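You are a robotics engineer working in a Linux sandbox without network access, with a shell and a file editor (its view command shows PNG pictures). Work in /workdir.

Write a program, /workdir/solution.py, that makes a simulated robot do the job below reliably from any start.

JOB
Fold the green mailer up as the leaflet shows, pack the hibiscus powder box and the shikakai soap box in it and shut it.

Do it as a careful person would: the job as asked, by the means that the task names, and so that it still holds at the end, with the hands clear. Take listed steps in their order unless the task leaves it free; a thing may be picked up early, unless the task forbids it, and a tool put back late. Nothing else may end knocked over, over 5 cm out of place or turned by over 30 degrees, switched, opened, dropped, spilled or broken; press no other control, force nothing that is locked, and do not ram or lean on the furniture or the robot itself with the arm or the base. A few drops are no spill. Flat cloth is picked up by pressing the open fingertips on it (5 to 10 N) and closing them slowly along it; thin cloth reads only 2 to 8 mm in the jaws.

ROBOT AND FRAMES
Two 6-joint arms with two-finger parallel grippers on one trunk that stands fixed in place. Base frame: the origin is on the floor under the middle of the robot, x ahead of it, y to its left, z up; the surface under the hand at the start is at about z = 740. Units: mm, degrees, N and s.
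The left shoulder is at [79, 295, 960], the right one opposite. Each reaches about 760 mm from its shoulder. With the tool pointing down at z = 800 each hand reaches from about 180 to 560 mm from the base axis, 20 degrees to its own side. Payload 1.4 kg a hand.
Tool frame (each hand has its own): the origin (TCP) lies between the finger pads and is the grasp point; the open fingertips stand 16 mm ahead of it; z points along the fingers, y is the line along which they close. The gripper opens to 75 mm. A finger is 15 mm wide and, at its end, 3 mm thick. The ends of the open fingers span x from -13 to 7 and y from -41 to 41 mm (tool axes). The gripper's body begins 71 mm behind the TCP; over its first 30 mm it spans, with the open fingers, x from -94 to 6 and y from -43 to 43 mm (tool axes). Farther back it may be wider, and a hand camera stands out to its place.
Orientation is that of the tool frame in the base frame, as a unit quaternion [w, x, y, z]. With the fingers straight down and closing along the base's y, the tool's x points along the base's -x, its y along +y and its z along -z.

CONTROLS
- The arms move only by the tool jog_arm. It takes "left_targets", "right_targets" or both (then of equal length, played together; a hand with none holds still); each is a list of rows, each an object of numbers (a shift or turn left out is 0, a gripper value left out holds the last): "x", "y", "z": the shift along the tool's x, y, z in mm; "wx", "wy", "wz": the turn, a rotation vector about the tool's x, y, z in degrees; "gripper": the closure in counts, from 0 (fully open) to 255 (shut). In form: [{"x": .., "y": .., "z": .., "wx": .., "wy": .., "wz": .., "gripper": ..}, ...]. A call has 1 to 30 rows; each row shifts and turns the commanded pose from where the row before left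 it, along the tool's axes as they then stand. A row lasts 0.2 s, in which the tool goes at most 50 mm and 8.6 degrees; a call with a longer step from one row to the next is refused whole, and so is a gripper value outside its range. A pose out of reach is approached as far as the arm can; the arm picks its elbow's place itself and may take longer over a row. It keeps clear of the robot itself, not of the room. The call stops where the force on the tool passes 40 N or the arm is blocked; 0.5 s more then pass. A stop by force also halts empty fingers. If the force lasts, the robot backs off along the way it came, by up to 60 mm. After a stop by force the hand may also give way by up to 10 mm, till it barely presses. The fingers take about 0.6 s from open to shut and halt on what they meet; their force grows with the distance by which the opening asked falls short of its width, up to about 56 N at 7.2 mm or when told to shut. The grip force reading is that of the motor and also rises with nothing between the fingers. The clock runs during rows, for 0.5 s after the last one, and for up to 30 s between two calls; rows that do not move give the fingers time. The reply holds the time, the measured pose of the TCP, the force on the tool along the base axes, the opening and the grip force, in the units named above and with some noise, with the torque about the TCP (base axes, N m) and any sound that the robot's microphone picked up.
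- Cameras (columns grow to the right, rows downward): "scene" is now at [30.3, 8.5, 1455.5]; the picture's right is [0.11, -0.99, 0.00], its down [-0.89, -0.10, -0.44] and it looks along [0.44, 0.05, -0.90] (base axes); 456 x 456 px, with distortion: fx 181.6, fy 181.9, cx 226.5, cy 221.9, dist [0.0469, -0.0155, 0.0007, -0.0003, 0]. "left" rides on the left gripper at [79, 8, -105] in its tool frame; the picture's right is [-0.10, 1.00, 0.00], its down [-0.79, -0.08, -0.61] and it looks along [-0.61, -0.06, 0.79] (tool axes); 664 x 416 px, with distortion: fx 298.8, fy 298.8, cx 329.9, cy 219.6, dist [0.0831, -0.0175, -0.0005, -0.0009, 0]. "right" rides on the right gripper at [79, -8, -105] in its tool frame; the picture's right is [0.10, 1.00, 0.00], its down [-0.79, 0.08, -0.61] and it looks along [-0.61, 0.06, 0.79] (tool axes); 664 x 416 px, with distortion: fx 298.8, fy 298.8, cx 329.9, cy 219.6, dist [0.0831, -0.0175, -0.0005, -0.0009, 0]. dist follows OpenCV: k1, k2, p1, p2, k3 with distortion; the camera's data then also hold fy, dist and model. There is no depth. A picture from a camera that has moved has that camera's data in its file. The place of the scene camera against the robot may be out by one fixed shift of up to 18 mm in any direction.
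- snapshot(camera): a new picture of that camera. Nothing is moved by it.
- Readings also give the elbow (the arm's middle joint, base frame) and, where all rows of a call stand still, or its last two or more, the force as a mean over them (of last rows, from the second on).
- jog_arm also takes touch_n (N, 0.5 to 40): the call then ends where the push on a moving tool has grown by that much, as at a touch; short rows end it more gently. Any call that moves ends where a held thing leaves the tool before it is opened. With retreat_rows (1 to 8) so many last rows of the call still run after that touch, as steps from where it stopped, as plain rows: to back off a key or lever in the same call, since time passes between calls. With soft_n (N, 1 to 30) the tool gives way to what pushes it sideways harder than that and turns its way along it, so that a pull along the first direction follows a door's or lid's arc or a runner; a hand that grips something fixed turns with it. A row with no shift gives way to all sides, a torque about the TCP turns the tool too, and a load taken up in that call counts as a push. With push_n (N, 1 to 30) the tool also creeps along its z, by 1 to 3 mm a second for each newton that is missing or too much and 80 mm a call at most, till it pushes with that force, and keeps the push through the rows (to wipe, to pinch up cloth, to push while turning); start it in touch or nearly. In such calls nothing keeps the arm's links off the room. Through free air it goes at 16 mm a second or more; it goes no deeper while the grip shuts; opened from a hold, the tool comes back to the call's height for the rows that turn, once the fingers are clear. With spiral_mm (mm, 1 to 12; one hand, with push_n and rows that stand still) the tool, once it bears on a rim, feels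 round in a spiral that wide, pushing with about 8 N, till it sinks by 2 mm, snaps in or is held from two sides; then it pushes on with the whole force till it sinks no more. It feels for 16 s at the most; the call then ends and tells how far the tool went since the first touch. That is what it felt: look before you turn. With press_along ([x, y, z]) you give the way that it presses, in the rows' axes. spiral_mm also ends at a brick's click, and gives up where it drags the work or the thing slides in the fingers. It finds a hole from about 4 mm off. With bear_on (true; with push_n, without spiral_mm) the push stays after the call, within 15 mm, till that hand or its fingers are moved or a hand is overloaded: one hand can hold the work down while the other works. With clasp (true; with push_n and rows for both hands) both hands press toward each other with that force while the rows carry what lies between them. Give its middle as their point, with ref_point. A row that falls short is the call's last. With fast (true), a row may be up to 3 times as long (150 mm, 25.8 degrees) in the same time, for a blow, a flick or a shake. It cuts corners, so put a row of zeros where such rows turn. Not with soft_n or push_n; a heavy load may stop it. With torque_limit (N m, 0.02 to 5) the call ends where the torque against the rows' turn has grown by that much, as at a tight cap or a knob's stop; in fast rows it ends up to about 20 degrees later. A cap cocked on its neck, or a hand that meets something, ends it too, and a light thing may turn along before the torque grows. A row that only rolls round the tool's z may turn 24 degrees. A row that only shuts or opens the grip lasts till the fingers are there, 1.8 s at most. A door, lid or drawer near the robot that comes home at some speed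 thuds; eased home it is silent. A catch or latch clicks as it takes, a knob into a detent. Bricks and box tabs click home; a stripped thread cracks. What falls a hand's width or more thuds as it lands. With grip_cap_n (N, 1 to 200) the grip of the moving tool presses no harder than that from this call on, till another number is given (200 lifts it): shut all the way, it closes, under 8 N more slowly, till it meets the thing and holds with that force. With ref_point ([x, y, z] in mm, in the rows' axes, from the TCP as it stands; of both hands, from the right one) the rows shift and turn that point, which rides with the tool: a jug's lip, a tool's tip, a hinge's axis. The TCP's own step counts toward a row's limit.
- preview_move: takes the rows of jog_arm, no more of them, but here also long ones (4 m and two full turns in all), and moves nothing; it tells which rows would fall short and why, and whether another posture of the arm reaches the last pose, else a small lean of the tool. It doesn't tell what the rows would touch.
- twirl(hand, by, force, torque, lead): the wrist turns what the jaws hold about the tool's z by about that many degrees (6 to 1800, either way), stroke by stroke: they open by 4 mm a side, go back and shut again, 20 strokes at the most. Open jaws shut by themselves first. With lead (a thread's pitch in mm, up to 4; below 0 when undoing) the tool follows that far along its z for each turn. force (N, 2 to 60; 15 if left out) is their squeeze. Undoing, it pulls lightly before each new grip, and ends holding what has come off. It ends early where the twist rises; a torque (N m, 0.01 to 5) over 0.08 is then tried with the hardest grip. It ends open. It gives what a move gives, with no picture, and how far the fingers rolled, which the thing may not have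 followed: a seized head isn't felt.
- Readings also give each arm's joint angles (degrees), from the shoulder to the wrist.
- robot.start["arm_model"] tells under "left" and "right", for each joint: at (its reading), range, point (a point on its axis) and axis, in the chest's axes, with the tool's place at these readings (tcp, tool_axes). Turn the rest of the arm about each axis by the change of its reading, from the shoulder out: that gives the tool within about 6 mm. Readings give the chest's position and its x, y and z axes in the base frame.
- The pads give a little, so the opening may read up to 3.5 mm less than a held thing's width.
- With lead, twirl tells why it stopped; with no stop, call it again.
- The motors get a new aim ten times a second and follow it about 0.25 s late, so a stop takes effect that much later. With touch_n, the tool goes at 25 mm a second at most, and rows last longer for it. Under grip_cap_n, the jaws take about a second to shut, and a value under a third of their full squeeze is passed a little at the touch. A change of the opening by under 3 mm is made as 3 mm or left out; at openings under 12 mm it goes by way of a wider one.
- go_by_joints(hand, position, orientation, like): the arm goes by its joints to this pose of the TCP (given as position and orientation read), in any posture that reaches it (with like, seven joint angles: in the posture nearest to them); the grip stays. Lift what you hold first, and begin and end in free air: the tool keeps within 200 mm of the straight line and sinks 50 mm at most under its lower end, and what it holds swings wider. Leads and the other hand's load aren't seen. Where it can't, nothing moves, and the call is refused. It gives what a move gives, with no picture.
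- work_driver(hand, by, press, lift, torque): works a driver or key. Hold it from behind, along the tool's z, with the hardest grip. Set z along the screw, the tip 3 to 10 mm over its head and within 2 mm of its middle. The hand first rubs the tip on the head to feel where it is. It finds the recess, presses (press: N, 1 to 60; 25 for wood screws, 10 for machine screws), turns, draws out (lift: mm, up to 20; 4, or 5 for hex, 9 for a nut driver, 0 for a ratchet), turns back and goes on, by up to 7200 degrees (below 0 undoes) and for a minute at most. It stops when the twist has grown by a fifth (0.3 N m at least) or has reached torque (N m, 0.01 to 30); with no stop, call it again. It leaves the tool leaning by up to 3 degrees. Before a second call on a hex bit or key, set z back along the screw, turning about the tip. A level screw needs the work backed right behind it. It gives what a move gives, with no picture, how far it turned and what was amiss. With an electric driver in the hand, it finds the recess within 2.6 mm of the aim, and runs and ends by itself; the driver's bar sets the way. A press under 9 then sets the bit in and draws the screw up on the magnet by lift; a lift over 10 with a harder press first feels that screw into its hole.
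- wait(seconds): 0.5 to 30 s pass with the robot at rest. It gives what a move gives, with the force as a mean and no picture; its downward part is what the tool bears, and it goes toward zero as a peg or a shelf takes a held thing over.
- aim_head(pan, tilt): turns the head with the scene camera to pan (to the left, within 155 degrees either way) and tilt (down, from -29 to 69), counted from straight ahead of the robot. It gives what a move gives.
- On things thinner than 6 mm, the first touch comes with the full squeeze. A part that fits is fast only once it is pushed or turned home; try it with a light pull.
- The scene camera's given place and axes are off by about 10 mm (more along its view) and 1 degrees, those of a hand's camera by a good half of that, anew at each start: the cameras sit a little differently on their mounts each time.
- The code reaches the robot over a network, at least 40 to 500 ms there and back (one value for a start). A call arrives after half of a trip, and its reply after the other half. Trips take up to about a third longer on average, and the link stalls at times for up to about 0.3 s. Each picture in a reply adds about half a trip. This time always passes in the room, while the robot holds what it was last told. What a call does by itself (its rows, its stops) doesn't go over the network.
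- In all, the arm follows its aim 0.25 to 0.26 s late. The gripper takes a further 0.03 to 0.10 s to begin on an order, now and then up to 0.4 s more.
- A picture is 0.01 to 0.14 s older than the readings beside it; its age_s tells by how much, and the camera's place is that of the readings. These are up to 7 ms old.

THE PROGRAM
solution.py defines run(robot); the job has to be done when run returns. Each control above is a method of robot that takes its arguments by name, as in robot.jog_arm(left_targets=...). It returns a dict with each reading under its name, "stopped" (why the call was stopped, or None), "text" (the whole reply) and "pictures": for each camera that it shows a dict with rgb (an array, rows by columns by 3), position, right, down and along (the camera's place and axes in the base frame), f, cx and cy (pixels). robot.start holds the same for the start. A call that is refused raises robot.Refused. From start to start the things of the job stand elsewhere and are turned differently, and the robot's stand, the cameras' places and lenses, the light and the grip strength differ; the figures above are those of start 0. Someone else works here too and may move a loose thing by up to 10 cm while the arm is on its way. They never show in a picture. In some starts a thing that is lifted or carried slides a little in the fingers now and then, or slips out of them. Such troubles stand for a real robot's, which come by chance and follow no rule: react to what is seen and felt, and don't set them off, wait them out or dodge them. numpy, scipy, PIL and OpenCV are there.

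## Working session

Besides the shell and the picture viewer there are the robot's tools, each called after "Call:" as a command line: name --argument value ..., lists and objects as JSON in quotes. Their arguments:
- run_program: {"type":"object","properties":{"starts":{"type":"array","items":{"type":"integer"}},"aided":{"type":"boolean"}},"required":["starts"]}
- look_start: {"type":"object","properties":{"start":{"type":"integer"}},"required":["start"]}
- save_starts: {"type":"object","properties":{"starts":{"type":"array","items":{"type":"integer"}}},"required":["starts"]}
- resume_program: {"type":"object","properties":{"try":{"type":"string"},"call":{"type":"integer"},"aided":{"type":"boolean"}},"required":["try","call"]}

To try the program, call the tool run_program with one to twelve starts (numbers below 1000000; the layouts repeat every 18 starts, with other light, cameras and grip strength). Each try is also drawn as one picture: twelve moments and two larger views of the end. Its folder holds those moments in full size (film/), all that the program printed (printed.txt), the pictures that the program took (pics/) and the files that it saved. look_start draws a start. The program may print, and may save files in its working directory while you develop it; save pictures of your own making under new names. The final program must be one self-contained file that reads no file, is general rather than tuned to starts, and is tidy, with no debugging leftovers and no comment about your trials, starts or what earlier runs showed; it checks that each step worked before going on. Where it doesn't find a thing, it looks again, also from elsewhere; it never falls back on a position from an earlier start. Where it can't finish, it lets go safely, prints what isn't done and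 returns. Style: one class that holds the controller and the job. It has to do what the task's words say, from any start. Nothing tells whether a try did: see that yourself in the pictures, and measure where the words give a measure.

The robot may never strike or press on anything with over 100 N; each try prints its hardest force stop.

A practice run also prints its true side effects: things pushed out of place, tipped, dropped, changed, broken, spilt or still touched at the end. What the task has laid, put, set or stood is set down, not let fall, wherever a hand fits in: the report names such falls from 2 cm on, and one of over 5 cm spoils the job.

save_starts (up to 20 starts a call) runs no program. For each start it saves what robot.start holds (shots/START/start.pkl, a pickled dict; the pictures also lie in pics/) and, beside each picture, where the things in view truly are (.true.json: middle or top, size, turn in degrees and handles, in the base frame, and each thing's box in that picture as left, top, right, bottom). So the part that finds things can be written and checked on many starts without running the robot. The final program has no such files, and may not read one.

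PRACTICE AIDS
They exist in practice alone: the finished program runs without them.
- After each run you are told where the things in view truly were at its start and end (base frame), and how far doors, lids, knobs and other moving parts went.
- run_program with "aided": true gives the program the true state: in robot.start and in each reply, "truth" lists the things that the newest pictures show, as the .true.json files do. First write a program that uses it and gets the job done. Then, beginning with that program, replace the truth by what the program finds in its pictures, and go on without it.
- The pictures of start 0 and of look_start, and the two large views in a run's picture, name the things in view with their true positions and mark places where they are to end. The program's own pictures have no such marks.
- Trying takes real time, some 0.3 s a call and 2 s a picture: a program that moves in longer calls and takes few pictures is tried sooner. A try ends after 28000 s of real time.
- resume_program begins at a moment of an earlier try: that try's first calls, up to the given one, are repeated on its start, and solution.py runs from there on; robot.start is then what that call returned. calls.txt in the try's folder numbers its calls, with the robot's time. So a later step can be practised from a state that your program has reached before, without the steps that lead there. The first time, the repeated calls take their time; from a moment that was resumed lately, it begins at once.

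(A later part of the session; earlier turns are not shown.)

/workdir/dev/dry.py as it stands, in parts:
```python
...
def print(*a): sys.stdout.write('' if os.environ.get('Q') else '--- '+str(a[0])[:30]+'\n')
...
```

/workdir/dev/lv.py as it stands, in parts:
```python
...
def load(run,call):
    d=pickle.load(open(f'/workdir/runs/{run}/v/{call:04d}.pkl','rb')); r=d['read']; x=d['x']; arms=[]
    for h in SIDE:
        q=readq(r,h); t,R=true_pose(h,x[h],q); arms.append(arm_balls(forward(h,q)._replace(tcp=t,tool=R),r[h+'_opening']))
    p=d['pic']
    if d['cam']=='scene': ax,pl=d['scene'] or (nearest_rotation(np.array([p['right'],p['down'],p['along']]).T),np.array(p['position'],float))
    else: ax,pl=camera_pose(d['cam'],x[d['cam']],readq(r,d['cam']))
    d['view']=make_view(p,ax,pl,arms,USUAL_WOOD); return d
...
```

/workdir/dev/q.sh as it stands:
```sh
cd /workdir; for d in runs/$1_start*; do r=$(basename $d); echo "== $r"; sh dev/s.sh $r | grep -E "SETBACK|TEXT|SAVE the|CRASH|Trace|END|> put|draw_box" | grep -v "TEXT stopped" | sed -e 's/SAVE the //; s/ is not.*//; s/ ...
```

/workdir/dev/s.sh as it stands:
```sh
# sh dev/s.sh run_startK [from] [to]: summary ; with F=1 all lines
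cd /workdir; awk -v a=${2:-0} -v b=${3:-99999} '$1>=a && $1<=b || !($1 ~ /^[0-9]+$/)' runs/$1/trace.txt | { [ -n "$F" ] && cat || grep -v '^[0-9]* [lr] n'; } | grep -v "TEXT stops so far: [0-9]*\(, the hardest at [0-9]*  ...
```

View /tmp/a.png

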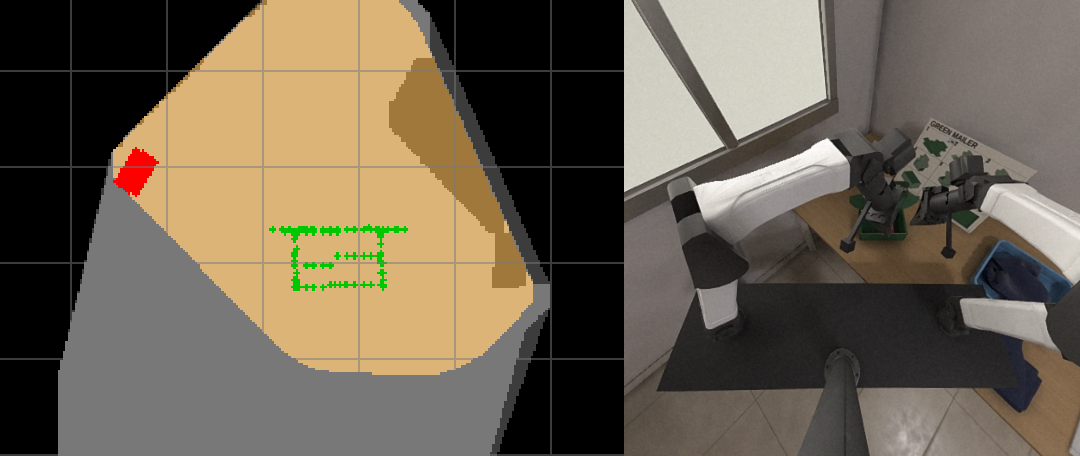

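```bash
cd /workdir && python3 - <<'E'
import pickle,glob
o=[]
for p in sorted(glob.glob('/workdir/runs/092_start57/v/*.pkl')):
    c=int(p[-8:-4])
    if 265<c<460:
        t=pickle.load(open(p,'rb'))['tbox']['shikakai soap box']; o.append('%d:%d,%d'%(c,t[0],t[1]))
print(' '.join(o))
E
W=70 sh dev/s.sh 092_start57 280 455 | grep -E "^[0-9]+ (>|PREP|SETB)" | tr '\n' ';'; echo; n=$(grep "SAVE the right side" runs/092_start36/trace.txt | head -1 | cut -d' ' -f1); W=150 sh dev/s.sh 092_start36 $n | grep -E "LOOK|SETB|PREP|roll|seat|nudge|crease" | sed -e 's/ oL=.*//; s/ mv[^ ]*//; s/LOOK \([0-9.]*\) [0-9]*s/L\1/; s/; the commanded.*//' | head -48
```

```text
267:570,221 268:570,221 270:570,221 274:570,221 275:570,221 289:570,221 298:570,221 300:570,221 303:570,221 310:570,221 312:570,221 335:570,221 337:570,221 338:570,221 341:570,221 349:594,252 351:594,252 354:594,252 361:594,252 363:594,252 386:594,252 388:594,252 389:594,252 392:594,252 401:594,252 403:594,252 407:594,252 415:594,252 417:594,252 439:594,252 441:594,252 442:594,252 445:594,252 453:598,265 455:598,265 458:598,265
280 > put left hibiscus powder box 680,160,20;287 > carry;300 PREP back wall is n 345,-79,-105 -1 left leeway 13 41s;301 > hold_down;322 > hold_down;338 > carry;351 PREP right ears are 480,19,-105 1 right leeway 14 20s;352 > hold_front;363 > push_ear back;373 > push_ear front;389 > carry;403 PREP left ears are  443,-100,-98 -1 left leeway 14 17s;404 > hold_front;417 > push_ear back;426 > push_ear front;442 > carry;455 PREP right side is  480,36,-98 1 right leeway 14 25s;
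345 L0.93 489,-17,-90 f=87 b=71 beR=86 feR=92 beL=85 feL=95
359 L0.85 461,37,-98 f=86 b=71 beR=87 feR=92 beL=85 feL=95
359 PREP right side is  461,37,-98 1 right leeway 14 22s
372 L0.91 461,34,-98 f=89 b=71 beR=86 feR=92 beL=86 feL=95
388 L0.93 461,34,-98 f=89 b=71 iR=8/10 beR=86 feR=92 beL=85 feL=95
388 > crease_side
399 > nudge_back
408 L0.89 463,33,-98 f=89 b=79 oR=37 iR=11 beR=86 feR=92 wR=0/5 beL=84 feL=96
408 > nudge_back
417 L0.87 462,32,-98 f=89 b=80 oR=37 iR=12 beR=87 feR=93 wR=0/5 beL=84 feL=95
417 > roll_side
424 > seat_side
474 L0.89 463,30,-98 f=87 b=80 oR=51 tR=39/34 iR=69/72 beR=85 feR=90 wR=0/5 beL=84 feL=93
475 PREP right side is  463,30,-98 1 right leeway 14 1s
487 L0.78 461,31,-99 f=89 b=80 oR=50 tR=34 iR=71 beR=85 feR=90 wR=0/5 beL=84 feL=99/95
487 > nudge_back
496 L0.77 460,30,-98 f=89 b=80 oR=51 tR=35 iR=71 beR=84/86 feR=86/90 wR=0/5 beL=86 feL=96
496 > nudge_back
505 L0.85 462,29,-99 f=89 b=80 oR=51 tR=34 iR=72 beR=85 feR=85/90 wR=0/5 beL=83 feL=95
505 > roll_side
512 > seat_side
561 L0.78 464,29,-98 f=87 b=80 oR=50 tR=42/35 iR=67/72 beR=86 feR=89 wR=0/5 beL=84 feL=93
575 L0.86 425,94,-97 f=87 b=79 oR=50 tR=44/35 iR=64/72 beR=85 feR=90 wR=0/5 beL=84 feL=93
575 PREP right side is  425,94,-97 1 right leeway 14 23s
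587 L0.82 424,93,-97 f=88 b=80 oR=49 tR=45/35 iR=64/72 beR=86 feR=90 wR=0/5 beL=84 feL=94
587 > nudge_back
596 L0.92 425,93,-97 f=88 b=78 oR=48 tR=46/35 iR=64/72 beR=86 feR=89 wR=0/5 beL=84 feL=96
596 > nudge_back
605 L0.81 425,93,-97 f=88 b=79 oR=50 tR=47/35 iR=61/72 beR=86 feR=90 wR=0/5 beL=84 feL=96
605 > roll_side
612 > seat_side
661 L0.88 427,91,-97 f=87 b=79 oR=49/52 tR=41/35 iR=70/73 beR=84/86 feR=90 wR=0/5 beL=84 feL=93
662 PREP right side is  427,91,-97 1 right leeway 14 2s
675 L0.83 425,92,-98 f=89 b=80 oR=52 tR=37 iR=71/73 beR=87 feR=91 wR=0/5 beL=84 feL=96
675 > nudge_back
684 L0.90 426,93,-98 f=89 b=78 oR=51 tR=37 iR=72 beR=88 feR=90 wR=0/5 beL=82/84 feL=95
684 > nudge_back
693 L0.87 424,95,-97 f=89 b=80 oR=51 tR=38/35 iR=72 beR=87 feR=89 wR=0/5 beL=83 feL=95
693 > roll_side
700 > seat_side
747 L0.81 426,93,-97 f=87 b=80 oR=51 tR=40/35 iR=69/73 beR=85 feR=89 wR=0/5 beL=83 feL=93
762 L0.83 385,139,-92 f=89 b=79 oR=51 tR=41/35 iR=66/73 beR=88 feR=92/90 wR=0/5 beL=84 feL=94
762 PREP right side is  385,139,-92 1 right leeway 14 18s
774 L0.80 384,137,-92 f=88 b=79 oR=49/51 tR=43/35 iR=67/73 beR=89/86 feR=91 wR=0/5 beL=83 feL=94
774 > nudge_back
783 L0.86 384,138,-92 f=89 b=78 oR=50 tR=39/35 iR=71/73 beR=87 feR=90 wR=0/5 beL=83 feL=94
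783 > nudge_back
792 L0.90 384,138,-91 f=89 b=79 oR=50 tR=39/35 iR=70/73 beR=87 feR=91 wR=0/5 beL=83 feL=94
```

```bash
cd /workdir; ls; wc -l src/*.py; cat dev/main.py; F=1 W=200 sh dev/s.sh 092_start36 399 474
```

```text
dev
geo.py
pics
runs
shots
solution.py
src
start0
   380 src/a_geometry.py
   407 src/b_vision.py
   462 src/c_control.py
   249 src/d_looking.py
   447 src/e_placing.py
   541 src/f_folding.py
     4 src/g_run.py
  2490 total
def run(robot):
    def do(s):
        MailerJob.do(s)
        if s.angles['lid']<80: return
        s.log('EXPERIMENT')
        try:
            s.look(); s.flip=1
            hand='left' if wrap(s.pose[2])>-90 else 'right'
            s.carry(np.array([s.pose,s.pose,s.pose+[3,0,0]])); s.recover()
            s.expect({'lid':91,'tuck':89})
            s.attempt(s.stages(1)[-1]._replace(done=lambda it=iter([True]*9):True)); s.look()
            s.attempt(s.stages(1)[-1])
        except Setback as e: s.log('SETBACK',e)
        s.recover()
    Dev.do=do
    main(robot)
399 r n7 g202,-5,101 e2,-3,-5 F-0,1,-1 op29.9/0 mv-5.5,2.2,0.4 iR=11  
399 > nudge_back
400 r n8 g168,125,123 e2,2,3 F-0,-2,2 op0.0/43 mv-5.5,2.2,0.4   
401 r n2 g122,125,103 e0,0,1 F1,-2,1 op0.0/43 mv-5.5,2.2,0.4   
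402 r n14 g122,54,120 e4,5,-3 F-0,3,-1 op0.0/43 mv-5.5,2.2,0.4 lift3,2 f=91 b=91 wR=8  
403 r n13 g122,97,113 e1,4,3 F0,-1,0 op0.0/43 mv-5.5,2.2,0.4 f=89 b=79 wR=5  
404 r n3 g168,108,130 e1,4,-1 F-1,1,-2 op0.0/43 mv-5.5,2.2,0.4   
405 r n19 fly 401,-115,1017 e2 mv-5.5,2.2,0.4   
407 r n12 fly 403,16,913 e3 mv-5.5,2.2,0.4   
408 LOOK 0.89 11s 463,33,-98 mv-6.6,0.2,0.2 f=89 b=79 oR=37 iR=11 beR=86 feR=92 wR=0/5 beL=84 feL=96
408 > nudge_back
409 r n13 g168,110,132 e-1,3,2 F-0,-0,1 op0.0/43 mv-6.6,0.2,0.2   
410 r n2 g122,110,112 e-0,3,2 F1,-4,2 op0.0/43 mv-6.6,0.2,0.2   
411 r n11 g122,54,120 e3,6,-2 F0,4,-2 op0.0/43 mv-6.6,0.2,0.2 lift2,1 b=91 wR=7  
412 r n13 g122,97,113 e-0,3,3 F1,-1,-0 op0.0/43 mv-6.6,0.2,0.2 b=79 wR=5  
413 r n3 g168,108,130 e1,5,-1 F-1,-0,-0 op0.0/43 mv-6.6,0.2,0.2   
414 r n11 fly 368,-54,965 e3 mv-6.6,0.2,0.2   
416 r n13 fly 519,-105,1015 e5 mv-6.6,0.2,0.2   
417 LOOK 0.87 12s 462,32,-98 mv-6.9,1.1,0.3 f=89 b=80 oR=37 iR=12 beR=87 feR=93 wR=0/5 beL=84 feL=95
417 > roll_side
418 r n22 g218,3,99 e0,4,4 F0,0,1 op20.0/0 mv-6.9,1.1,0.3   
419 r n2 g193,3,59 e1,2,2 F-0,-2,2 op20.0/0 mv-6.9,1.1,0.3   
420 r n1 g193,3,59 e-1,1,0 F1,0,1 op20.0/0 mv-6.9,1.1,0.3   
421 r n1 g193,3,59 e0,1,0 F-0,-0,-0 op20.0/0 mv-6.9,1.1,0.3   
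422 r n1 g193,3,59 e0,1,-0 F0,0,-0 op20.0/0 mv-6.9,1.1,0.3   
423 r n23 g48,3,63 e-1,-2,-5 F3,-2,2 op74.9/0 mv-6.9,1.1,0.3 oR=90 beR=91 tR=42 iR=68  
424 r n15 g65,3,27 e0,-1,-3 F-2,-1,1 op30.2/0 mv-6.9,1.1,0.3 beR=89 tR=38 iR=117  
424 > seat_side
425 r n8 g91,3,26 e0,-1,-3 F-0,1,-0 op8.1/56 mv-6.9,1.1,0.3 feR=90 tR=56 iR=123  
426 r n6 g91,3,26 e-0,-1,-3 F0,0,0 op8.8/15 mv-6.9,1.1,0.3   
427 r n22 g91,3,23 e0,-3,-3 F1,-0,11 op8.6/15 mv-6.9,1.1,0.3 b=81 tR=60 iR=120  
428 r n12 g91,3,24 e-0,-1,-2 F-0,-0,1 op8.6/15 mv-6.9,1.1,0.3   
429 r n10 g91,3,26 e-1,0,9 F2,-1,7 op12.5/3 mv-6.9,1.1,0.3 tR=53  
430 r n8 g91,3,26 e-0,0,8 F0,-1,3 op8.1/42 mv-6.9,1.1,0.3 tR=58 iR=122  
431 r n6 g91,3,26 e-0,0,8 F1,-1,4 op8.1/43 mv-6.9,1.1,0.3   
432 r n20 g91,3,34 e0,-1,-2 F-0,-1,12 op8.3/43 mv-6.9,1.1,0.3   
433 r n11 g91,3,34 e1,-2,-3 F-0,-1,18 op8.3/43 mv-6.9,1.1,0.3   
434 r n8 g91,3,34 e3,-4,-5 F0,-1,21 op8.3/43 mv-6.9,1.1,0.3 tR=59  
435 r n6 g91,3,34 e4,-5,-6 F-1,0,25 op8.3/43 mv-6.9,1.1,0.3 iR=120  
436 r n6 g91,3,34 e5,-6,-10 F-0,-1,25 op8.3/43 mv-6.9,1.1,0.3   
437 r n6 g91,3,34 e6,-7,-11 F-0,-2,27 op8.3/43 mv-6.9,1.1,0.3   
438 r n26 g91,3,27 e-1,0,7 F3,-2,4 op8.3/43 mv-6.9,1.1,0.3   
439 r n10 g91,3,26 e-2,1,12 F1,-1,4 op10.9/2 mv-6.9,1.1,0.3 tR=54  
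440 r n8 g91,3,26 e-0,1,11 F1,-1,5 op8.3/36 mv-6.9,1.1,0.3 tR=58  
441 r n6 g91,3,26 e-0,1,11 F1,-1,6 op8.3/36 mv-6.9,1.1,0.3   
442 r n19 g91,3,37 e0,0,-2 F0,-1,12 op8.3/37 mv-6.9,1.1,0.3   
443 r n11 g91,3,37 e1,-2,-3 F-1,1,19 op8.3/37 mv-6.9,1.1,0.3   
444 r n8 g91,3,37 e3,-2,-4 F0,-1,22 op8.3/37 mv-6.9,1.1,0.3 tR=60  
445 r n6 g91,3,37 e4,-4,-6 F-0,-1,24 op8.3/38 mv-6.9,1.1,0.3   
446 r n6 g91,3,37 e5,-5,-10 F0,-1,25 op8.3/37 mv-6.9,1.1,0.3   
447 r n6 g91,3,37 e6,-6,-11 F-0,-0,27 op8.3/37 mv-6.9,1.1,0.3   
448 r n26 g91,3,31 e-0,2,6 F1,-2,4 op8.3/37 mv-6.9,1.1,0.3   
449 r n10 g91,3,26 e-2,3,10 F1,-1,3 op12.0/2 mv-6.9,1.1,0.3 tR=53  
450 r n8 g91,3,26 e-1,3,10 F-1,0,4 op8.3/36 mv-6.9,1.1,0.3 tR=58  
451 r n6 g91,3,26 e-1,3,10 F-0,-0,4 op8.3/36 mv-6.9,1.1,0.3   
452 r n19 g91,3,36 e-1,1,-2 F1,0,13 op8.3/36 mv-6.9,1.1,0.3   
453 r n11 g91,3,36 e1,0,-3 F0,-2,16 op8.3/36 mv-6.9,1.1,0.3   
454 r n8 g91,3,36 e4,-2,-5 F-0,1,20 op8.3/37 mv-6.9,1.1,0.3 tR=60  
455 r n6 g91,3,36 e4,-2,-6 F-1,0,24 op8.3/36 mv-6.9,1.1,0.3   
456 r n6 g91,3,36 e5,-3,-9 F-0,-1,25 op8.3/36 mv-6.9,1.1,0.3   
457 r n6 g91,3,36 e6,-4,-11 F-0,0,28 op8.3/36 mv-6.9,1.1,0.3   
458 r n26 g91,3,29 e-0,3,7 F1,-0,4 op8.3/36 mv-6.9,1.1,0.3   
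459 r n10 g91,3,26 e-2,2,13 F1,-0,4 op10.7/3 mv-6.9,1.1,0.3 tR=54  
460 r n8 g91,3,26 e-0,3,12 F0,-1,4 op8.3/39 mv-6.9,1.1,0.3 tR=58 iR=122  
461 r n6 g91,3,26 e-0,3,12 F1,-1,6 op8.3/39 mv-6.9,1.1,0.3   
462 r n19 g91,3,38 e0,0,-2 F1,-2,11 op8.3/39 mv-6.9,1.1,0.3   
463 r n11 g91,3,38 e1,0,-3 F-0,0,17 op8.3/39 mv-6.9,1.1,0.3 tR=59 iR=120  
464 r n8 g91,3,38 e3,-2,-4 F0,-0,20 op8.3/39 mv-6.9,1.1,0.3   
465 r n6 g91,3,38 e4,-3,-5 F-1,0,24 op8.3/39 mv-6.9,1.1,0.3   
466 r n6 g91,3,38 e5,-4,-8 F0,-0,25 op8.3/39 mv-6.9,1.1,0.3   
467 r n6 g91,3,38 e6,-4,-11 F-1,1,27 op8.3/40 mv-6.9,1.1,0.3   
468 r n26 g91,3,31 e-1,2,7 F4,-5,3 op8.3/39 mv-6.9,1.1,0.3   
469 r n6 g91,3,110 e1,-1,-5 F0,0,-1 op26.3/0 mv-6.9,1.1,0.3 oR=52 beR=86 tR=34 iR=72  
470 l n13 g-42,-57,112 e1,-1,-7 F-1,0,-1 op30.2/0 mv-4.1,2.5,0.3 f=87  
471 l n12 fly 418,237,1007 e4 mv-4.1,2.5,0.3   
473 r n8 fly 371,20,1024 e7 mv-4.1,2.5,0.3   
474 LOOK 0.89 6s 463,30,-98 mv-6.2,1.6,0.1 f=87 b=80 oR=51 tR=39/34 iR=69/72 beR=85 feR=90 wR=0/5 beL=84 feL=93
```

```bash
cd /workdir; cat src/f_folding.py
```

```text
    # -------------------------------------------------------------------------------- folding

    def pry(self, name, hinge, out, length, tool, tilts, dwell):
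        """Lifts a flat panel a little, so that a finger fits under it.

        One fingertip holds the card down just past the hinge, the other catches the panel's edge, and
        the hand tips over the first.
        """
        hand, axis, outer = self.worker, np.cross(out, Z), np.sign(tool[:, 1] @ out)
        hinge, wide = np.r_[hinge, CARD], length + 9

        def on(place, width, tilt=-2.5, force=0 * Z, share=0.33, **more):
            """The inner fingertip at a place; the outer one bears a share of the force."""
            return Way(place, spin(axis, tilt) @ tool, force, low_corner(tool, -outer * width / 2),
                       torque=np.cross(share * width * out, force), **more)

        self.approach(hand, on(hinge + 50 * Z, wide, opening=wide))
        for shift in (0, -5, 5):
            place = hinge + shift * out
            self.move(hand, on(place + 9 * Z, wide, opening=wide), cap=200)
            self.settle(hand)
            self.move(hand, on(place - 4 * Z, wide), on(place, wide, force=-19 * Z), step=6)
            self.move(hand, *[on(place, length - 3, force=-19 * Z - out, opening=length - 5)] * 5, cap=22)
            self.grip(hand, length - 14, rows=4, cap=10)
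            width = self.opening(hand, length - 3)
            if length - 12 < width < length + 1:
                break
            self.move(hand, on(place, width), on(place + 16 * Z, width), step=8)
        else:
            raise Setback('the edge of the card could not be caught')
        pivot = hinge + out * (length + 1.5 - width)
        for tilt in tilts:
            self.move(hand, on(pivot, width, tilt - 2.5, -17 * Z, 0, opening=length - 20, folds={name: tilt}), turn=2)
            if self.reading[hand + '_gripper_force'] < 2.5 and self.script is None:
                break
        else:
            self.dwell(dwell)
        self.grip(hand, FULL_OPENING, rows=2)
        tipped = spin(axis, tilt - 2.5)
        self.move(hand, on(pivot + tipped @ (8 * Z + 3 * out), width, tilt - 2.5, folds={name: 10}),
                  on(pivot + tipped @ (25 * Z + 8 * out) + 20 * Z, width, tilt - 2.5))
        self.look(hand)

    def take_edge(self, name, hinge, out, length, tool, rise):
        """Pinches a panel that has risen by some degrees, with a tool that would stand upright at 90.

        A low one is first scooped up to 25 degrees. Gives its angle and the pinch's distance from the hinge.
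        """
        hand, axis, hinge = self.worker, np.cross(out, Z), np.r_[hinge, CARD / 2]
        angle, depth = max(rise, 25), min(23, (length * cos_sin(rise)[1] - CARD) / cos_sin(25)[1])
        raised, tool = spin(axis, angle), spin(axis, angle - 90) @ tool
        point = low_corner(tool, -15 * np.sign(tool[:, 1] @ raised[:, 2]))
        if rise < 20:
            edge = hinge + out * length * cos_sin(rise)[0]
            self.approach(hand, Way(edge + 8 * out + 50 * Z, tool, point=point, opening=30),
                          Way(edge + 8 * out + 6 * Z, tool, point=point))
            self.move(hand, Way(edge + 8 * out, tool, -1.5 * Z, point),
                      Way(edge - out * (depth + 2), tool, -Z - out, point), step=6)
        else:
            clear = hinge + spin(axis, rise) @ (out * (length + 12) - 11 * Z)
            self.approach(hand, Way(clear + 25 * (out + Z), tool, point=point, opening=30), Way(clear, tool, point=point))
        inside = hinge + raised @ out * (length - depth)
        self.move(hand, Way(inside - raised @ Z * CARD / 2, tool, point=point, folds={name: angle}), step=6)
        self.pinch(hand, Way(inside, tool, point=point * [1, 0, 1]))
        return angle, length - depth

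    def raise_front(self):
        """Folds the front wall well past upright, so that it springs back to stand."""
        hand, hinge, tool = self.worker, np.array([22, -56.5, CARD / 2]), leaning(30)
        if self.fold('front') < 6:
            self.look(hand)
            self.pry('front', hinge[:2], -Y, 63, DOWN, (15, 27), 30)
            self.require(self.fold('front') > 6, 'the front wall did not lift')
        start, radius = self.take_edge('front', hinge[:2], -Y, 63, tool, self.fold('front'))

        def turned_to(angle, effort=0.0, opening=None, radius=radius + 3):
            place = hinge - spin(-X, angle) @ Y * radius
            force = -np.interp(angle, [100, 110], [6, 8]) * effort * Z
            return Way(place, spin(-X, angle - 90) @ tool, force, opening=opening, folds={'front': angle},
                       torque=np.cross(hinge - place, force) - 260 * effort * X)

        for angles in np.array_split(np.linspace(start + 7, 147, 13), 3):
            self.move(hand, *[turned_to(angle, 1) for angle in angles], turn=4)
        self.check_card(hand)
        self.dwell(30)
        self.move(hand, *[turned_to(86 + 61 * share, share) for share in (0.75, 0.5, 0.25, 0)])
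        self.move(hand, turned_to(86, opening=30), turned_to(86), turned_to(86), turned_to(86, radius=115))

    def lift_wing(self):
        self.look(self.worker)
        self.pry('wingR', (82, 186), X, 54, leaning(30, 90), (15, 25, 31), 5)

    def raise_back(self, second_hold):
        """Swings the lid, and with it the back wall, up by a wing while the helper holds the blank down."""
        hand, helper, out = self.worker, self.helper, np.array(cos_sin(-25))
        at, flat = np.array([136, 178]) - 16 * out, self.fold('back') < 30

        def scooping(depth, angle, off, opening=None):
            return astride('wingR', {'wingR': angle}, at + (16 - depth) * out, -25, 27 - angle, off, opening=opening)

        def swung(back, wing, azimuth, force=0, opening=None, away=0):
            way = astride('wingR', {'back': back, 'wingR': wing}, at + away * np.array(cos_sin(azimuth)), azimuth,
                          force=-force * Z, point=TIP / 2, opening=opening)
            return way._replace(tool=astride('wingR', {'back': min(back, 78 + 0.4 * back), 'wingR': wing}, at, azimuth).tool)

        if flat:
            self.hold_down((-20, 20), spin(X, 20) @ leaning(10))
            self.look(hand)
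            rise = max(self.fold('wingR'), 6)
            near = scooping(-10, rise, 6, 22)
            self.approach(hand, near._replace(place=near.place + 50 * Z), near)
            self.move(hand, scooping(9, rise, 7), step=6)
            self.move(hand, scooping(11, 27, 9), scooping(24, 27, 8), step=8)
            self.pinch(hand, scooping(24, 27, 0), cap=10)
            self.move(hand, swung(15, 27, -22), swung(30, 25, -10), swung(45, 22, 3), swung(60, 18, 15),
                      swung(75, 12, 25), swung(90, 5, 28, 1), swung(92, 5, 28, 5), step=14, turn=6)
            self.check_card(hand)
            self.lift_off(helper, 30)
            self.hold_down((-200, 20), second_hold)
        else:
            self.hold_down((-200, 20), second_hold)
            folds = self.fold('back'), self.fold('wingR'), 28
            self.approach(hand, swung(*folds, opening=40, away=70), swung(*folds, away=45))
            self.move(hand, swung(*folds), step=10)
            self.pinch(hand, swung(*folds), cap=10)
        self.move(hand, swung(105, 0, 28, 4), swung(120, -5, 26, 4), swung(135, -10, 24, 4), swung(145, -10, 22, 4),
                  swung(156, -10, 22, 4), step=10, turn=6)
        self.check_card(hand)
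        self.dwell(30)
        self.move(hand, swung(145, -10, 22, 3), swung(120, -5, 26, 2), swung(100, 0, 28), swung(86, 0, 28), step=14)
        self.move(hand, *[swung(84, 0, 28, opening=40)] * 2, swung(84, 0, 28, away=60), cap=200)
        self.lift_off(helper, 70)

    def swings(self, flip):
        """The variants of raising the back wall by the wing of one side."""
        holds = leaning(35), spin(X, 10) @ DOWN @ spin(Z, -90), spin(X, 40) @ DOWN @ spin(Z, -90)
        return [sided(partial(self.raise_back, hold), flip) for hold in holds]

    def swing_cost(self, flip):
        scripts = (self.rehearse(variant, {**self.angles, 'front': 87})[0] for variant in self.swings(flip))
        return min(self.discomfort(script, POSES).min() for script in scripts)

    def hold_down(self, at, tool):
        place = np.r_[at, CARD]
        self.approach(self.helper, Way(place + 65 * Z, tool, opening=0), Way(place + 11 * Z, tool))
        self.move(self.helper, Way(place - 8 * Z, tool), Way(place, tool, -14 * Z), step=8)
        self.holding.add(self.helper)

    def hold_front(self, force):
        """The helper pins the mailer to the table by its front wall, leaning out of the worker's way."""
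        self.take_front(self.helper, -42, leaning(42))
        height = self.reached(self.helper)[2]
        self.move(self.helper, *[self.front_grip(-42, leaning(42), height, force=f) for f in (force / 2, force)], step=5)
        self.look(self.worker)

    def push_ear(self, wall):
        """Pushes an ear far in from behind with the shut fingers, so that it springs back square."""
        hand, name, back = self.worker, wall + ' earR', wall == 'back'

        def behind(angle, off=7, push=0.0, down=0.0, up=0, wall_angle=None):
            late = np.clip((angle - 50) / 65, 0, 1)
            folds = {wall: wall_angle or (86 - 6 * late if back else 89), name: angle}
            if back:
                at, tool = (131.9, 85 - 1.5 * late), along_side(33 + 30 * late, 23 + 21 * late)
            else:
                at, tool = (126.9, -96.5), along_side(33, 18 - 8 * late)
            return Way(on_card(name, folds, *at, -off) + up * np.array([0.5, 0, 1.2]), tool,
                       push * panel_frames(folds)[name][0][:, 2] - back * down * Z, opening=0, folds={name: angle})

        first = behind(0, 22, wall_angle=self.fold(wall))._replace(folds={})
        self.approach(hand, first._replace(place=first.place + [22, 0, 54]), first)
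        self.move(hand, behind(0), behind(15, push=1.5), behind(30, push=1.5), step=8)
        self.move(hand, *[behind(angle, push=1.5, down=angle / 120) for angle in (45, 60, 75, 90)], step=8, turn=4)
        self.move(hand, *[behind(angle, 5, 1.5, 1) for angle in (105, 120, 135, 150)], step=6, turn=4)
        self.dwell(20)
        self.move(hand, behind(130, push=1, down=1), behind(110, push=0.6, down=1), behind(90, push=0.3), behind(78),
                  behind(75, 16), behind(75, 16, up=50), step=12)
        self.expect({name: 88, 'back': min(self.fold('back'), 72)})

    def fold_ears(self):
        self.hold_front(15)
        for wall in ('back', 'front'):
            if self.fold(wall + ' earR') < EAR_IN:
                self.push_ear(wall)
        self.let_go(self.helper)

    def nudge_back(self):
        """Pushes the lid forward by a wing and lets it come back slowly.

        The back wall then stays upright; if it leans, its ear stands too high for the side to roll over it.
        """
        def behind(angle, off=10, x=122, up=0):
            return Way(on_card('back', {'back': angle}, x, 175, -off) + up * Z, along_side(30, 35), opening=0)

        hand, start = self.worker, self.fold('back')
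        self.fly(hand, behind(start, 32, 168, 20))
        self.move(hand, behind(start, 32))
        self.move(hand, behind(start), behind(87), behind(96), step=6)
        self.move(hand, behind(88), behind(81), behind(75), step=4)
        self.move(hand, behind(75, 22), behind(75, 22, 168, 20))
        self.expect({'back': 84})

    def crease_side(self):
        """Takes a side by its free edge and folds its outer wall, which then stays half way up."""
        hand, rise = self.worker, self.fold('outerR') + self.fold('topR') + self.fold('innerR')
        _, radius = self.take_edge('innerR', (163.1, -5), X, 62.2, along_side(90, 30), rise)

        def bent(angles, force=0.0, opening=None, radius=radius):
            tool, folds = along_side(sum(angles), 30), side_angles(*angles)
            return Way(on_card('innerR', folds, 163.1 + radius, -5), tool, force * spin(-Y, sum(angles)) @ Z,
                       low_corner(tool), opening, folds=folds)

        most, rest = np.array([82, 4, 18]), np.array([40, 0, 5])
        self.move(hand, *[bent((outer, 5, 20), 1.5) for outer in (12, 30, 50, 70)], bent(most, 1.5), turn=4, step=12)
        self.check_card(hand)
        self.dwell(5)
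        self.move(hand, *[bent(rest + (most - rest) * share, share) for share in (0.75, 0.5, 0.25, 0)], step=15)
        self.move(hand, bent(rest, opening=30), bent(rest), bent(rest), bent(rest, radius=78), step=10)

    def roll_side(self):
        """Pushes a side up and rolls it over the ears with one finger, till the jaws straddle the wall.

        A side that is already bent far over is pushed up by its outer wall instead.
        """
        hand, start = self.worker, (self.fold('outerR'), self.fold('topR'), self.fold('innerR'))

        def pushing(angles, tilt, opening, force=(0, 0), radius=40, off=0, panel='innerR'):
            tool, folds, finger = along_side(tilt, 28), side_angles(*angles), -1 if panel == 'innerR' else 1
            point = low_corner(tool, finger * np.sign(tool[0, 1]) * (opening / 2 + 1))
            return Way(on_card(panel, folds, PANELS[panel].hinge[0] + radius, 3, -CARD / 2 - off), tool,
                       np.array([force[0], 0, force[1]]), point, opening, folds=folds)

        def raising(outer, tilt, force=0, off=0):
            return pushing((outer, *start[1:]), tilt, 55, (-force, 0), 48, off, 'outerR')

        def tucking(top, inner):
            reach = 95.5 - on_card('innerR', side_angles(90, top, inner), 207.1, 0, -CARD / 2)[0]
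            return pushing((90, top, inner), 90, reach, (0, -3), 44)

        if start[1] + start[2] < 60:
            near = pushing(start, 28, 20, off=22)
            ways = [pushing(start, 28, 20), pushing(((start[0] + 90) / 2, 5, 18), 45, 40, (-1, 0)),
                    pushing((90, 10, 22), 60, 60, (-2, -1)), pushing((90, 35, 35), 75, 75, (-2, -3)),
                    pushing((90, 55, 45), 88, 75, (-1, -4))]
        else:
            near = raising(start[0], 33, off=18)
            ways = [raising(start[0], 33), raising((start[0] + 90) / 2, 42, 2), raising(90, 52, 4), raising(90, 80, 3)]
        self.approach(hand, near._replace(place=near.place + [25, 0, 40]), near)
        self.move(hand, *ways, step=9, turn=5)
        self.move(hand, *[tucking(*angles) for angles in ((65, 55), (72, 65), (78, 75)) for _ in range(3)], step=5)

    def on_wall(self, opening, height=26, force=0):
        tool = along_side(90, 28)
        return Way(np.array([90.6, 3, height]), tool, -force * Z, low_corner(tool), opening,
                   folds=side_angles(90, 82, 98))

    def seat_side(self):
        """Squeezes the double wall shut and strokes it down till both tabs have clicked.

        The grip is light, for the outer finger has to slide before the inner wall can sink.
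        """
        hand, on_wall = self.worker, self.on_wall
        for stroke, squeeze in enumerate((13, 13, 16, 10, 13)):
            if stroke:
                self.move(hand, *[self.goal[hand]._replace(opening=20)] * 2, on_wall(20, 48), *[on_wall(12, 48)] * 2,
                          on_wall(12), step=8, cap=200)
            self.move(hand, *[on_wall(0)] * 8, cap=200)
            self.require(6 < self.opening(hand, 8.7) < 12, 'the side wall is not in the jaws')
            self.move(hand, *[on_wall(0)] * 6, cap=squeeze)
            start = self.reached(hand)[2]
            for force in (12, 18, 22, 25, 28, 31):
                self.move(hand, *[on_wall(None, start, force)] * 2, step=3)
                if self.reached(hand)[2] < 21 or (self.clicks >= 2 and force >= 22):
                    break
            self.move(hand, *[on_wall(None, self.reached(hand)[2] + 4)] * 2, step=6)
            if stroke and self.clicks >= 2:
                break
        self.move(hand, *[self.goal[hand]._replace(opening=26)] * 3, on_wall(26, 110), cap=200)

    def fold_side(self):
        def rise():
            return self.fold('outerR') + self.fold('topR') + self.fold('innerR')

        self.hold_front(18)
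        if self.fold('outerR') > STANDING:
            self.clicks = 2
            self.approach(self.worker, self.on_wall(26, 110), self.on_wall(26, 80))
            self.move(self.worker, self.on_wall(26), step=12)
        else:
            if self.fold('outerR') < 20:
                for _ in range(2):
                    if rise() < 6:
                        self.pry('innerR', (163.1, 0), X, 62.2, leaning(26, 90), (15, 25, 33), 3)
                self.require(5 < rise() < 60, 'the side did not lift')
                self.crease_side()
            for _ in range(2):
                if not self.locked('L' if self.flip > 0 else 'R'):
                    self.nudge_back()
                self.look(self.worker)
                if self.fold('back') > 82:
                    break
            self.require(self.fold('outerR') > 20, 'the side did not stay up')
            self.clicks = 0
            self.roll_side()
        self.seat_side()
        if self.clicks >= 2:
            self.clicked.add('R' if self.flip > 0 else 'L')
        self.expect({'back': 89, 'back earR': 90, 'front earR': 90})
        self.let_go(self.helper)

    def locked(self, side):
        """A side that is not held by its tabs springs half way down again."""
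        return side in self.clicked and self.angles['outer' + side] > STANDING

    def is_packed(self, name):
        return name in self.packed

    def pack(self, name, slot):
        """Brings a box in under the standing lid and slides it to the back, out of the tuck flap's way."""
        hand = self.worker

        def at(height, y=3):
            return Way(np.array([slot, y, CARD + height]), leaning(PACKING_LEAN, 90), point=PAD_CENTRE)

        def deliver():
            self.approach(hand, at(130, y=-70), at(105, y=-15), at(90, y=-4))
            self.set_down(hand, name, at, at(10, y=11)._replace(force=Y))
            self.move(hand, at(90, y=-4), at(130, y=-70), step=15)

        if self.script is not None:
            return deliver()
        for _ in range(3):
            self.locate_box(name)
            self.rest(self.helper)
            grips = self.box_grips(name, [hand], [PACKING_LEAN])
            if grips:
                self.transfer(name, grips[0], deliver)
                return self.spot_boxes(self.view('scene'))
            self.park(name, NOWHERE, [hand])
        raise Setback(f'the {name} cannot be gripped')

    def crease_flap(self, name, at, azimuth, most, effort):
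        """Pinches a flap of the standing lid and bends it, so that it stays about half way in.

        effort gives the force and the torque for a place of the fingers.
        """
        hand, start, rest = self.worker, self.fold(name), 0.56 * most
        lid = {'back': self.fold('back'), 'lid': self.fold('lid')}

        def bent(angle, share=0.0, away=0, opening=None):
            way = astride(name, {**lid, name: angle}, at + away * np.array(cos_sin(azimuth)), azimuth, opening=opening)
            force, torque = effort(way.place)
            return way._replace(force=share * force, torque=share * torque)

        self.approach(hand, bent(start, away=62, opening=36), bent(start, away=33))
        self.move(hand, bent(start), step=10)
        self.pinch(hand, bent(start))
        self.move(hand, bent(start + 15, 0.8), *[bent(angle, 1) for angle in np.linspace(start + 25, most, 8)], turn=4)
        self.check_card(hand)
        self.dwell(4)
        self.move(hand, bent((most + rest) / 2, 0.5), bent(rest), bent(rest, opening=36), bent(rest), bent(rest),
                  bent(rest, away=48), turn=5)
        self.look(hand)
        self.require(self.fold(name) > 25, 'a flap did not stay bent')

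    def squeeze_flap(self, name, hinge, inward, edge, lean, torque, give=0):
        """Folds a half bent flap over with one finger while the other stands behind the lid.

        give is how far the lid leans along meanwhile. Stops at 138 degrees and gives the function
        that makes the ways for further angles.
        """
        hand, start = self.worker, self.fold(name)
        first = min(start, 85)
        rotation, origin = panel_frames(self.mirrored(self.angles))['lid']
        cos_lean, sin_lean = cos_sin(lean)
        tool = rotation @ pointing(inward * cos_lean - edge * sin_lean,
                                   (edge * cos_lean + inward * sin_lean) * (1 if name == 'tuck' else -1))

        def squeezed(angle, effort=0.0, gap=1, radius=44, away=0, opening=None):
            c, s = cos_sin(angle)
            height = radius * s - CARD / 2 * c + give * np.interp(angle, [first, 90, 102, 138], [0, 1, 0.9, 0])
            depth = -radius * c - CARD / 2 * s - 6 * sin_lean - away
            opening = opening or height + CARD / 2 + gap
            return Way(rotation @ (hinge + inward * depth + Z * (height - opening / 2)) + origin, tool,
                       rotation @ (inward * s + Z * max(c, 0)) * effort * torque / radius, opening=opening,
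                       folds={name: angle})

        self.approach(hand, squeezed(first, gap=10, away=45), squeezed(first, gap=10, away=16))
        self.move(hand, *[squeezed(angle, np.interp(angle, [start, start + 35], [0.1, 0.9]), 10)
                          for angle in np.linspace(first, 90, 5)], step=5)
        self.move(hand, squeezed(102, 1, 8), squeezed(114, 1, 5), squeezed(126, 1), step=4)
        self.move(hand, *[squeezed(138, 1)] * 3, step=4, cap=20)
        return squeezed

    def fold_wing(self):
        hand = self.worker
        self.hold_front(15)
        if self.fold('wingR') < 35:
            self.crease_flap('wingR', np.array([114, 182]), 35, 102, lambda place: (0 * Z, -190 * Z))
        squeezed = self.squeeze_flap('wingR', np.array([82, 183, 0]), -X, Y, 25, 200)
        self.move(hand, *[squeezed(150, 1, radius=42)] * 2, *[squeezed(153, 1, radius=40)] * 4, step=4)
        self.dwell(25)
        self.move(hand, *[way for way in (squeezed(150, 0.8, radius=42), squeezed(135, 0.6), squeezed(125, 0.4, 4),
                                          squeezed(116, 0.3, opening=54)) for _ in range(2)], step=6, cap=200)
        self.move(hand, squeezed(100, opening=54), squeezed(80, opening=54), step=2)
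        self.move(hand, squeezed(80, away=45, opening=54))
        self.expect({'wingR': 92})
        self.let_go(self.helper)

    def on_lid(self, angle, off=1.5, force=0):
        return Way(LID_HINGE + spin(X, angle) @ [-45, off, 75], spin(Y, -35) @ spin(X, 10) @ DOWN, -force * Z,
                   opening=0, folds={'lid': angle})

    def lower_lid(self):
        """Lowers the lid with the tuck flap squeezed under it, and lets the flap spring against the front wall.

        The flap is not folded flat, for it is its spring that keeps the lid down. The helper lets go
        before the squeeze, as the flap would come down on its gripper, and is left on the lid.
        """
        hand, helper, push = self.worker, self.helper, 1.2 * Y - 3 * Z
        if self.fold('tuck') < 30:
            self.hold_front(15)
            self.crease_flap('tuck', np.array([57, 264.7]), 45, 76,
                             lambda place: (push, 215 * X + np.cross(([0, 57, 174] - place) * (Y + Z), push)))
            self.let_go(helper)
            self.rest(helper)
            self.look(hand)
        upright, give = self.fold('lid') < 16, np.interp(self.fold('tuck'), [50, 80], [12, 0])
        held = self.squeeze_flap('tuck', np.array([20, 229.3, 0]), -Y, X, 40, 215 * upright, give)(138)
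        self.require((held.place - self.reached(hand)) @ held.tool[:, 2] < 15, 'the tuck flap did not fold')
        start = self.fold('lid')

        def lowered(angle, effort=0.0, opening=None, away=0, up=0, tuck=130):
            tool = spin(X, angle - start) @ held.tool
            place = LID_HINGE + spin(X, angle - start) @ (held.place - LID_HINGE + up * Y) - away * tool[:, 2]
            force = spin(X, angle) @ [0, -np.interp(angle, [0, 25], [1, 2.8]), -np.interp(angle, [0, 45], [5, 1.5])]
            return Way(place, tool, effort * force, opening=opening, folds={'lid': angle, 'tuck': tuck})

        self.loose_grip = True
        self.move(hand, lowered(start, 0.7 * upright), step=4)
        self.holding.add(hand)
        for angle in np.linspace(start, TUCKED, 11)[1:]:
            self.move(hand, lowered(angle, min(1, (angle - start) / (0.7 * abs(start) + 1))), turn=3)
        self.approach(helper, self.on_lid(TUCKED, 60), self.on_lid(TUCKED, 14))
        self.move(helper, self.on_lid(TUCKED, 0, 3), step=4)
        self.move(hand, *[lowered(TUCKED, 0, held.opening + 8, 0, 4)] * 2, lowered(TUCKED, 0, None, 25, 4, 110),
                  lowered(TUCKED, 0, None, 50, 4, 103), lowered(TUCKED, 0, None, 55, 35, 103), step=6)
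        self.loose_grip = False

    def shut(self):
        """Gets the tuck flap in behind the front wall, then presses the lid home.

        The finger presses and rises where it has come to lie, since a pull along the lid would free the flap.
        """
        def in_place(rise, force=0):
            return on_lid(91, 0, force)._replace(place=self.reached(helper) + rise * Z)

        helper, on_lid, start = self.helper, self.on_lid, self.fold('lid')
        if start < TUCKED:
            self.lower_lid()
        else:
            self.approach(helper, on_lid(start, 60), on_lid(start, 14))
        self.move(helper, *[on_lid(angle, 0, force) for angle, force in ((75, 4), (83, 5)) if angle > start],
                  on_lid(90, 0, 6), step=4)
        self.move(helper, *[in_place(-3, 12)] * 2, step=4)
        self.dwell(30)
        self.move(helper, in_place(0, 3), in_place(4), in_place(14), step=2)
        self.move(helper, in_place(60))
        self.expect({'lid': 91, 'tuck': 89})

    # ------------------------------------------------------------------------------- the job

    def stages(self, swing_flip):
        def folded(least, *names):
            return lambda: all(self.angles[name] >= least for name in names)

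        def ears(side):
            return 'back ear' + side, 'front ear' + side

        sides, walls = (('right', 'R', 1), ('left', 'L', -1)), ('front', 'back', 'lid')
        wing = 'wingR' if swing_flip > 0 else 'wingL'
        return [
            Stage('the front wall is not up', folded(74, 'front'), ('front', 'front earR', 'front earL'),
                  [Variant(flip, hand, self.raise_front) for flip, hand in product((1, -1), SIDE)]),
            Stage('the lid is not lifted', folded(6, wing), (wing,),
                  [Variant(swing_flip, hand, self.lift_wing) for hand in SIDE]),
            Stage('the back wall is not up', folded(74, 'back'), (*walls, *ears('R'), *ears('L'), 'wingR', 'wingL'),
                  self.swings(swing_flip)),
            *[Stage(f'the {word} ears are not in', folded(EAR_IN, *ears(side)), (*walls, *ears('R'), *ears('L')),
                    [sided(self.fold_ears, flip)]) for word, side, flip in sides],
            *[Stage(f'the {word} side is not locked', partial(self.locked, side),
                    (*walls, *ears(side), 'outer' + side, 'top' + side, 'inner' + side),
                    [sided(self.fold_side, flip)]) for word, side, flip in sides],
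            *[Stage(f'the {name} is not packed', partial(self.is_packed, name), ('lid',),
                    [Variant(1, hand, partial(self.pack, name, slot), name) for hand in SIDE])
              for name, slot in zip(BOXES, (30, -32))],
            *[Stage(f'the {word} wing is not in', folded(83, 'wing' + side), ('lid', 'wing' + side),
                    [sided(self.fold_wing, flip)]) for word, side, flip in sides],
            Stage('the lid is not shut', folded(86, 'lid'), ('lid', 'tuck'),
                  [sided(self.shut, flip) for flip in (1, -1)])]

    def attempt(self, stage):
        """Tries a stage till a look shows it done."""
        trouble, self.moving, self.failed_at = 'it did not hold', stage.folds, []
        for attempt in range(ATTEMPTS + 1):
            try:
                if attempt:
                    self.look()
                if stage.done():
                    return
                if attempt:
                    self.failed_at.append(self.pose)
                if attempt < ATTEMPTS:
                    self.flip, self.worker, action, _ = self.prepare(stage)
                    self.rest(self.helper)
                    action()
            except Setback as setback:
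                trouble = str(setback)
                self.recover()
        raise Setback(trouble)

    def begin(self):
        """Gets to know the place, and gives the stages as they suit it."""
        self.survey()
        self.calibrate()
        stages = self.stages(min((1, -1), key=self.swing_cost))
        self.foresee(stages)
        return stages

    def do(self):
        left = self.stages(1)
        try:
            left = self.begin()
            while left:
                self.later_zones.pop(left[0].title, None)
                self.attempt(left[0])
                left.pop(0)
        except Setback as setback:
            print(f'Not finished ({setback}):', '; '.join(stage.title for stage in left))
        self.recover()
```

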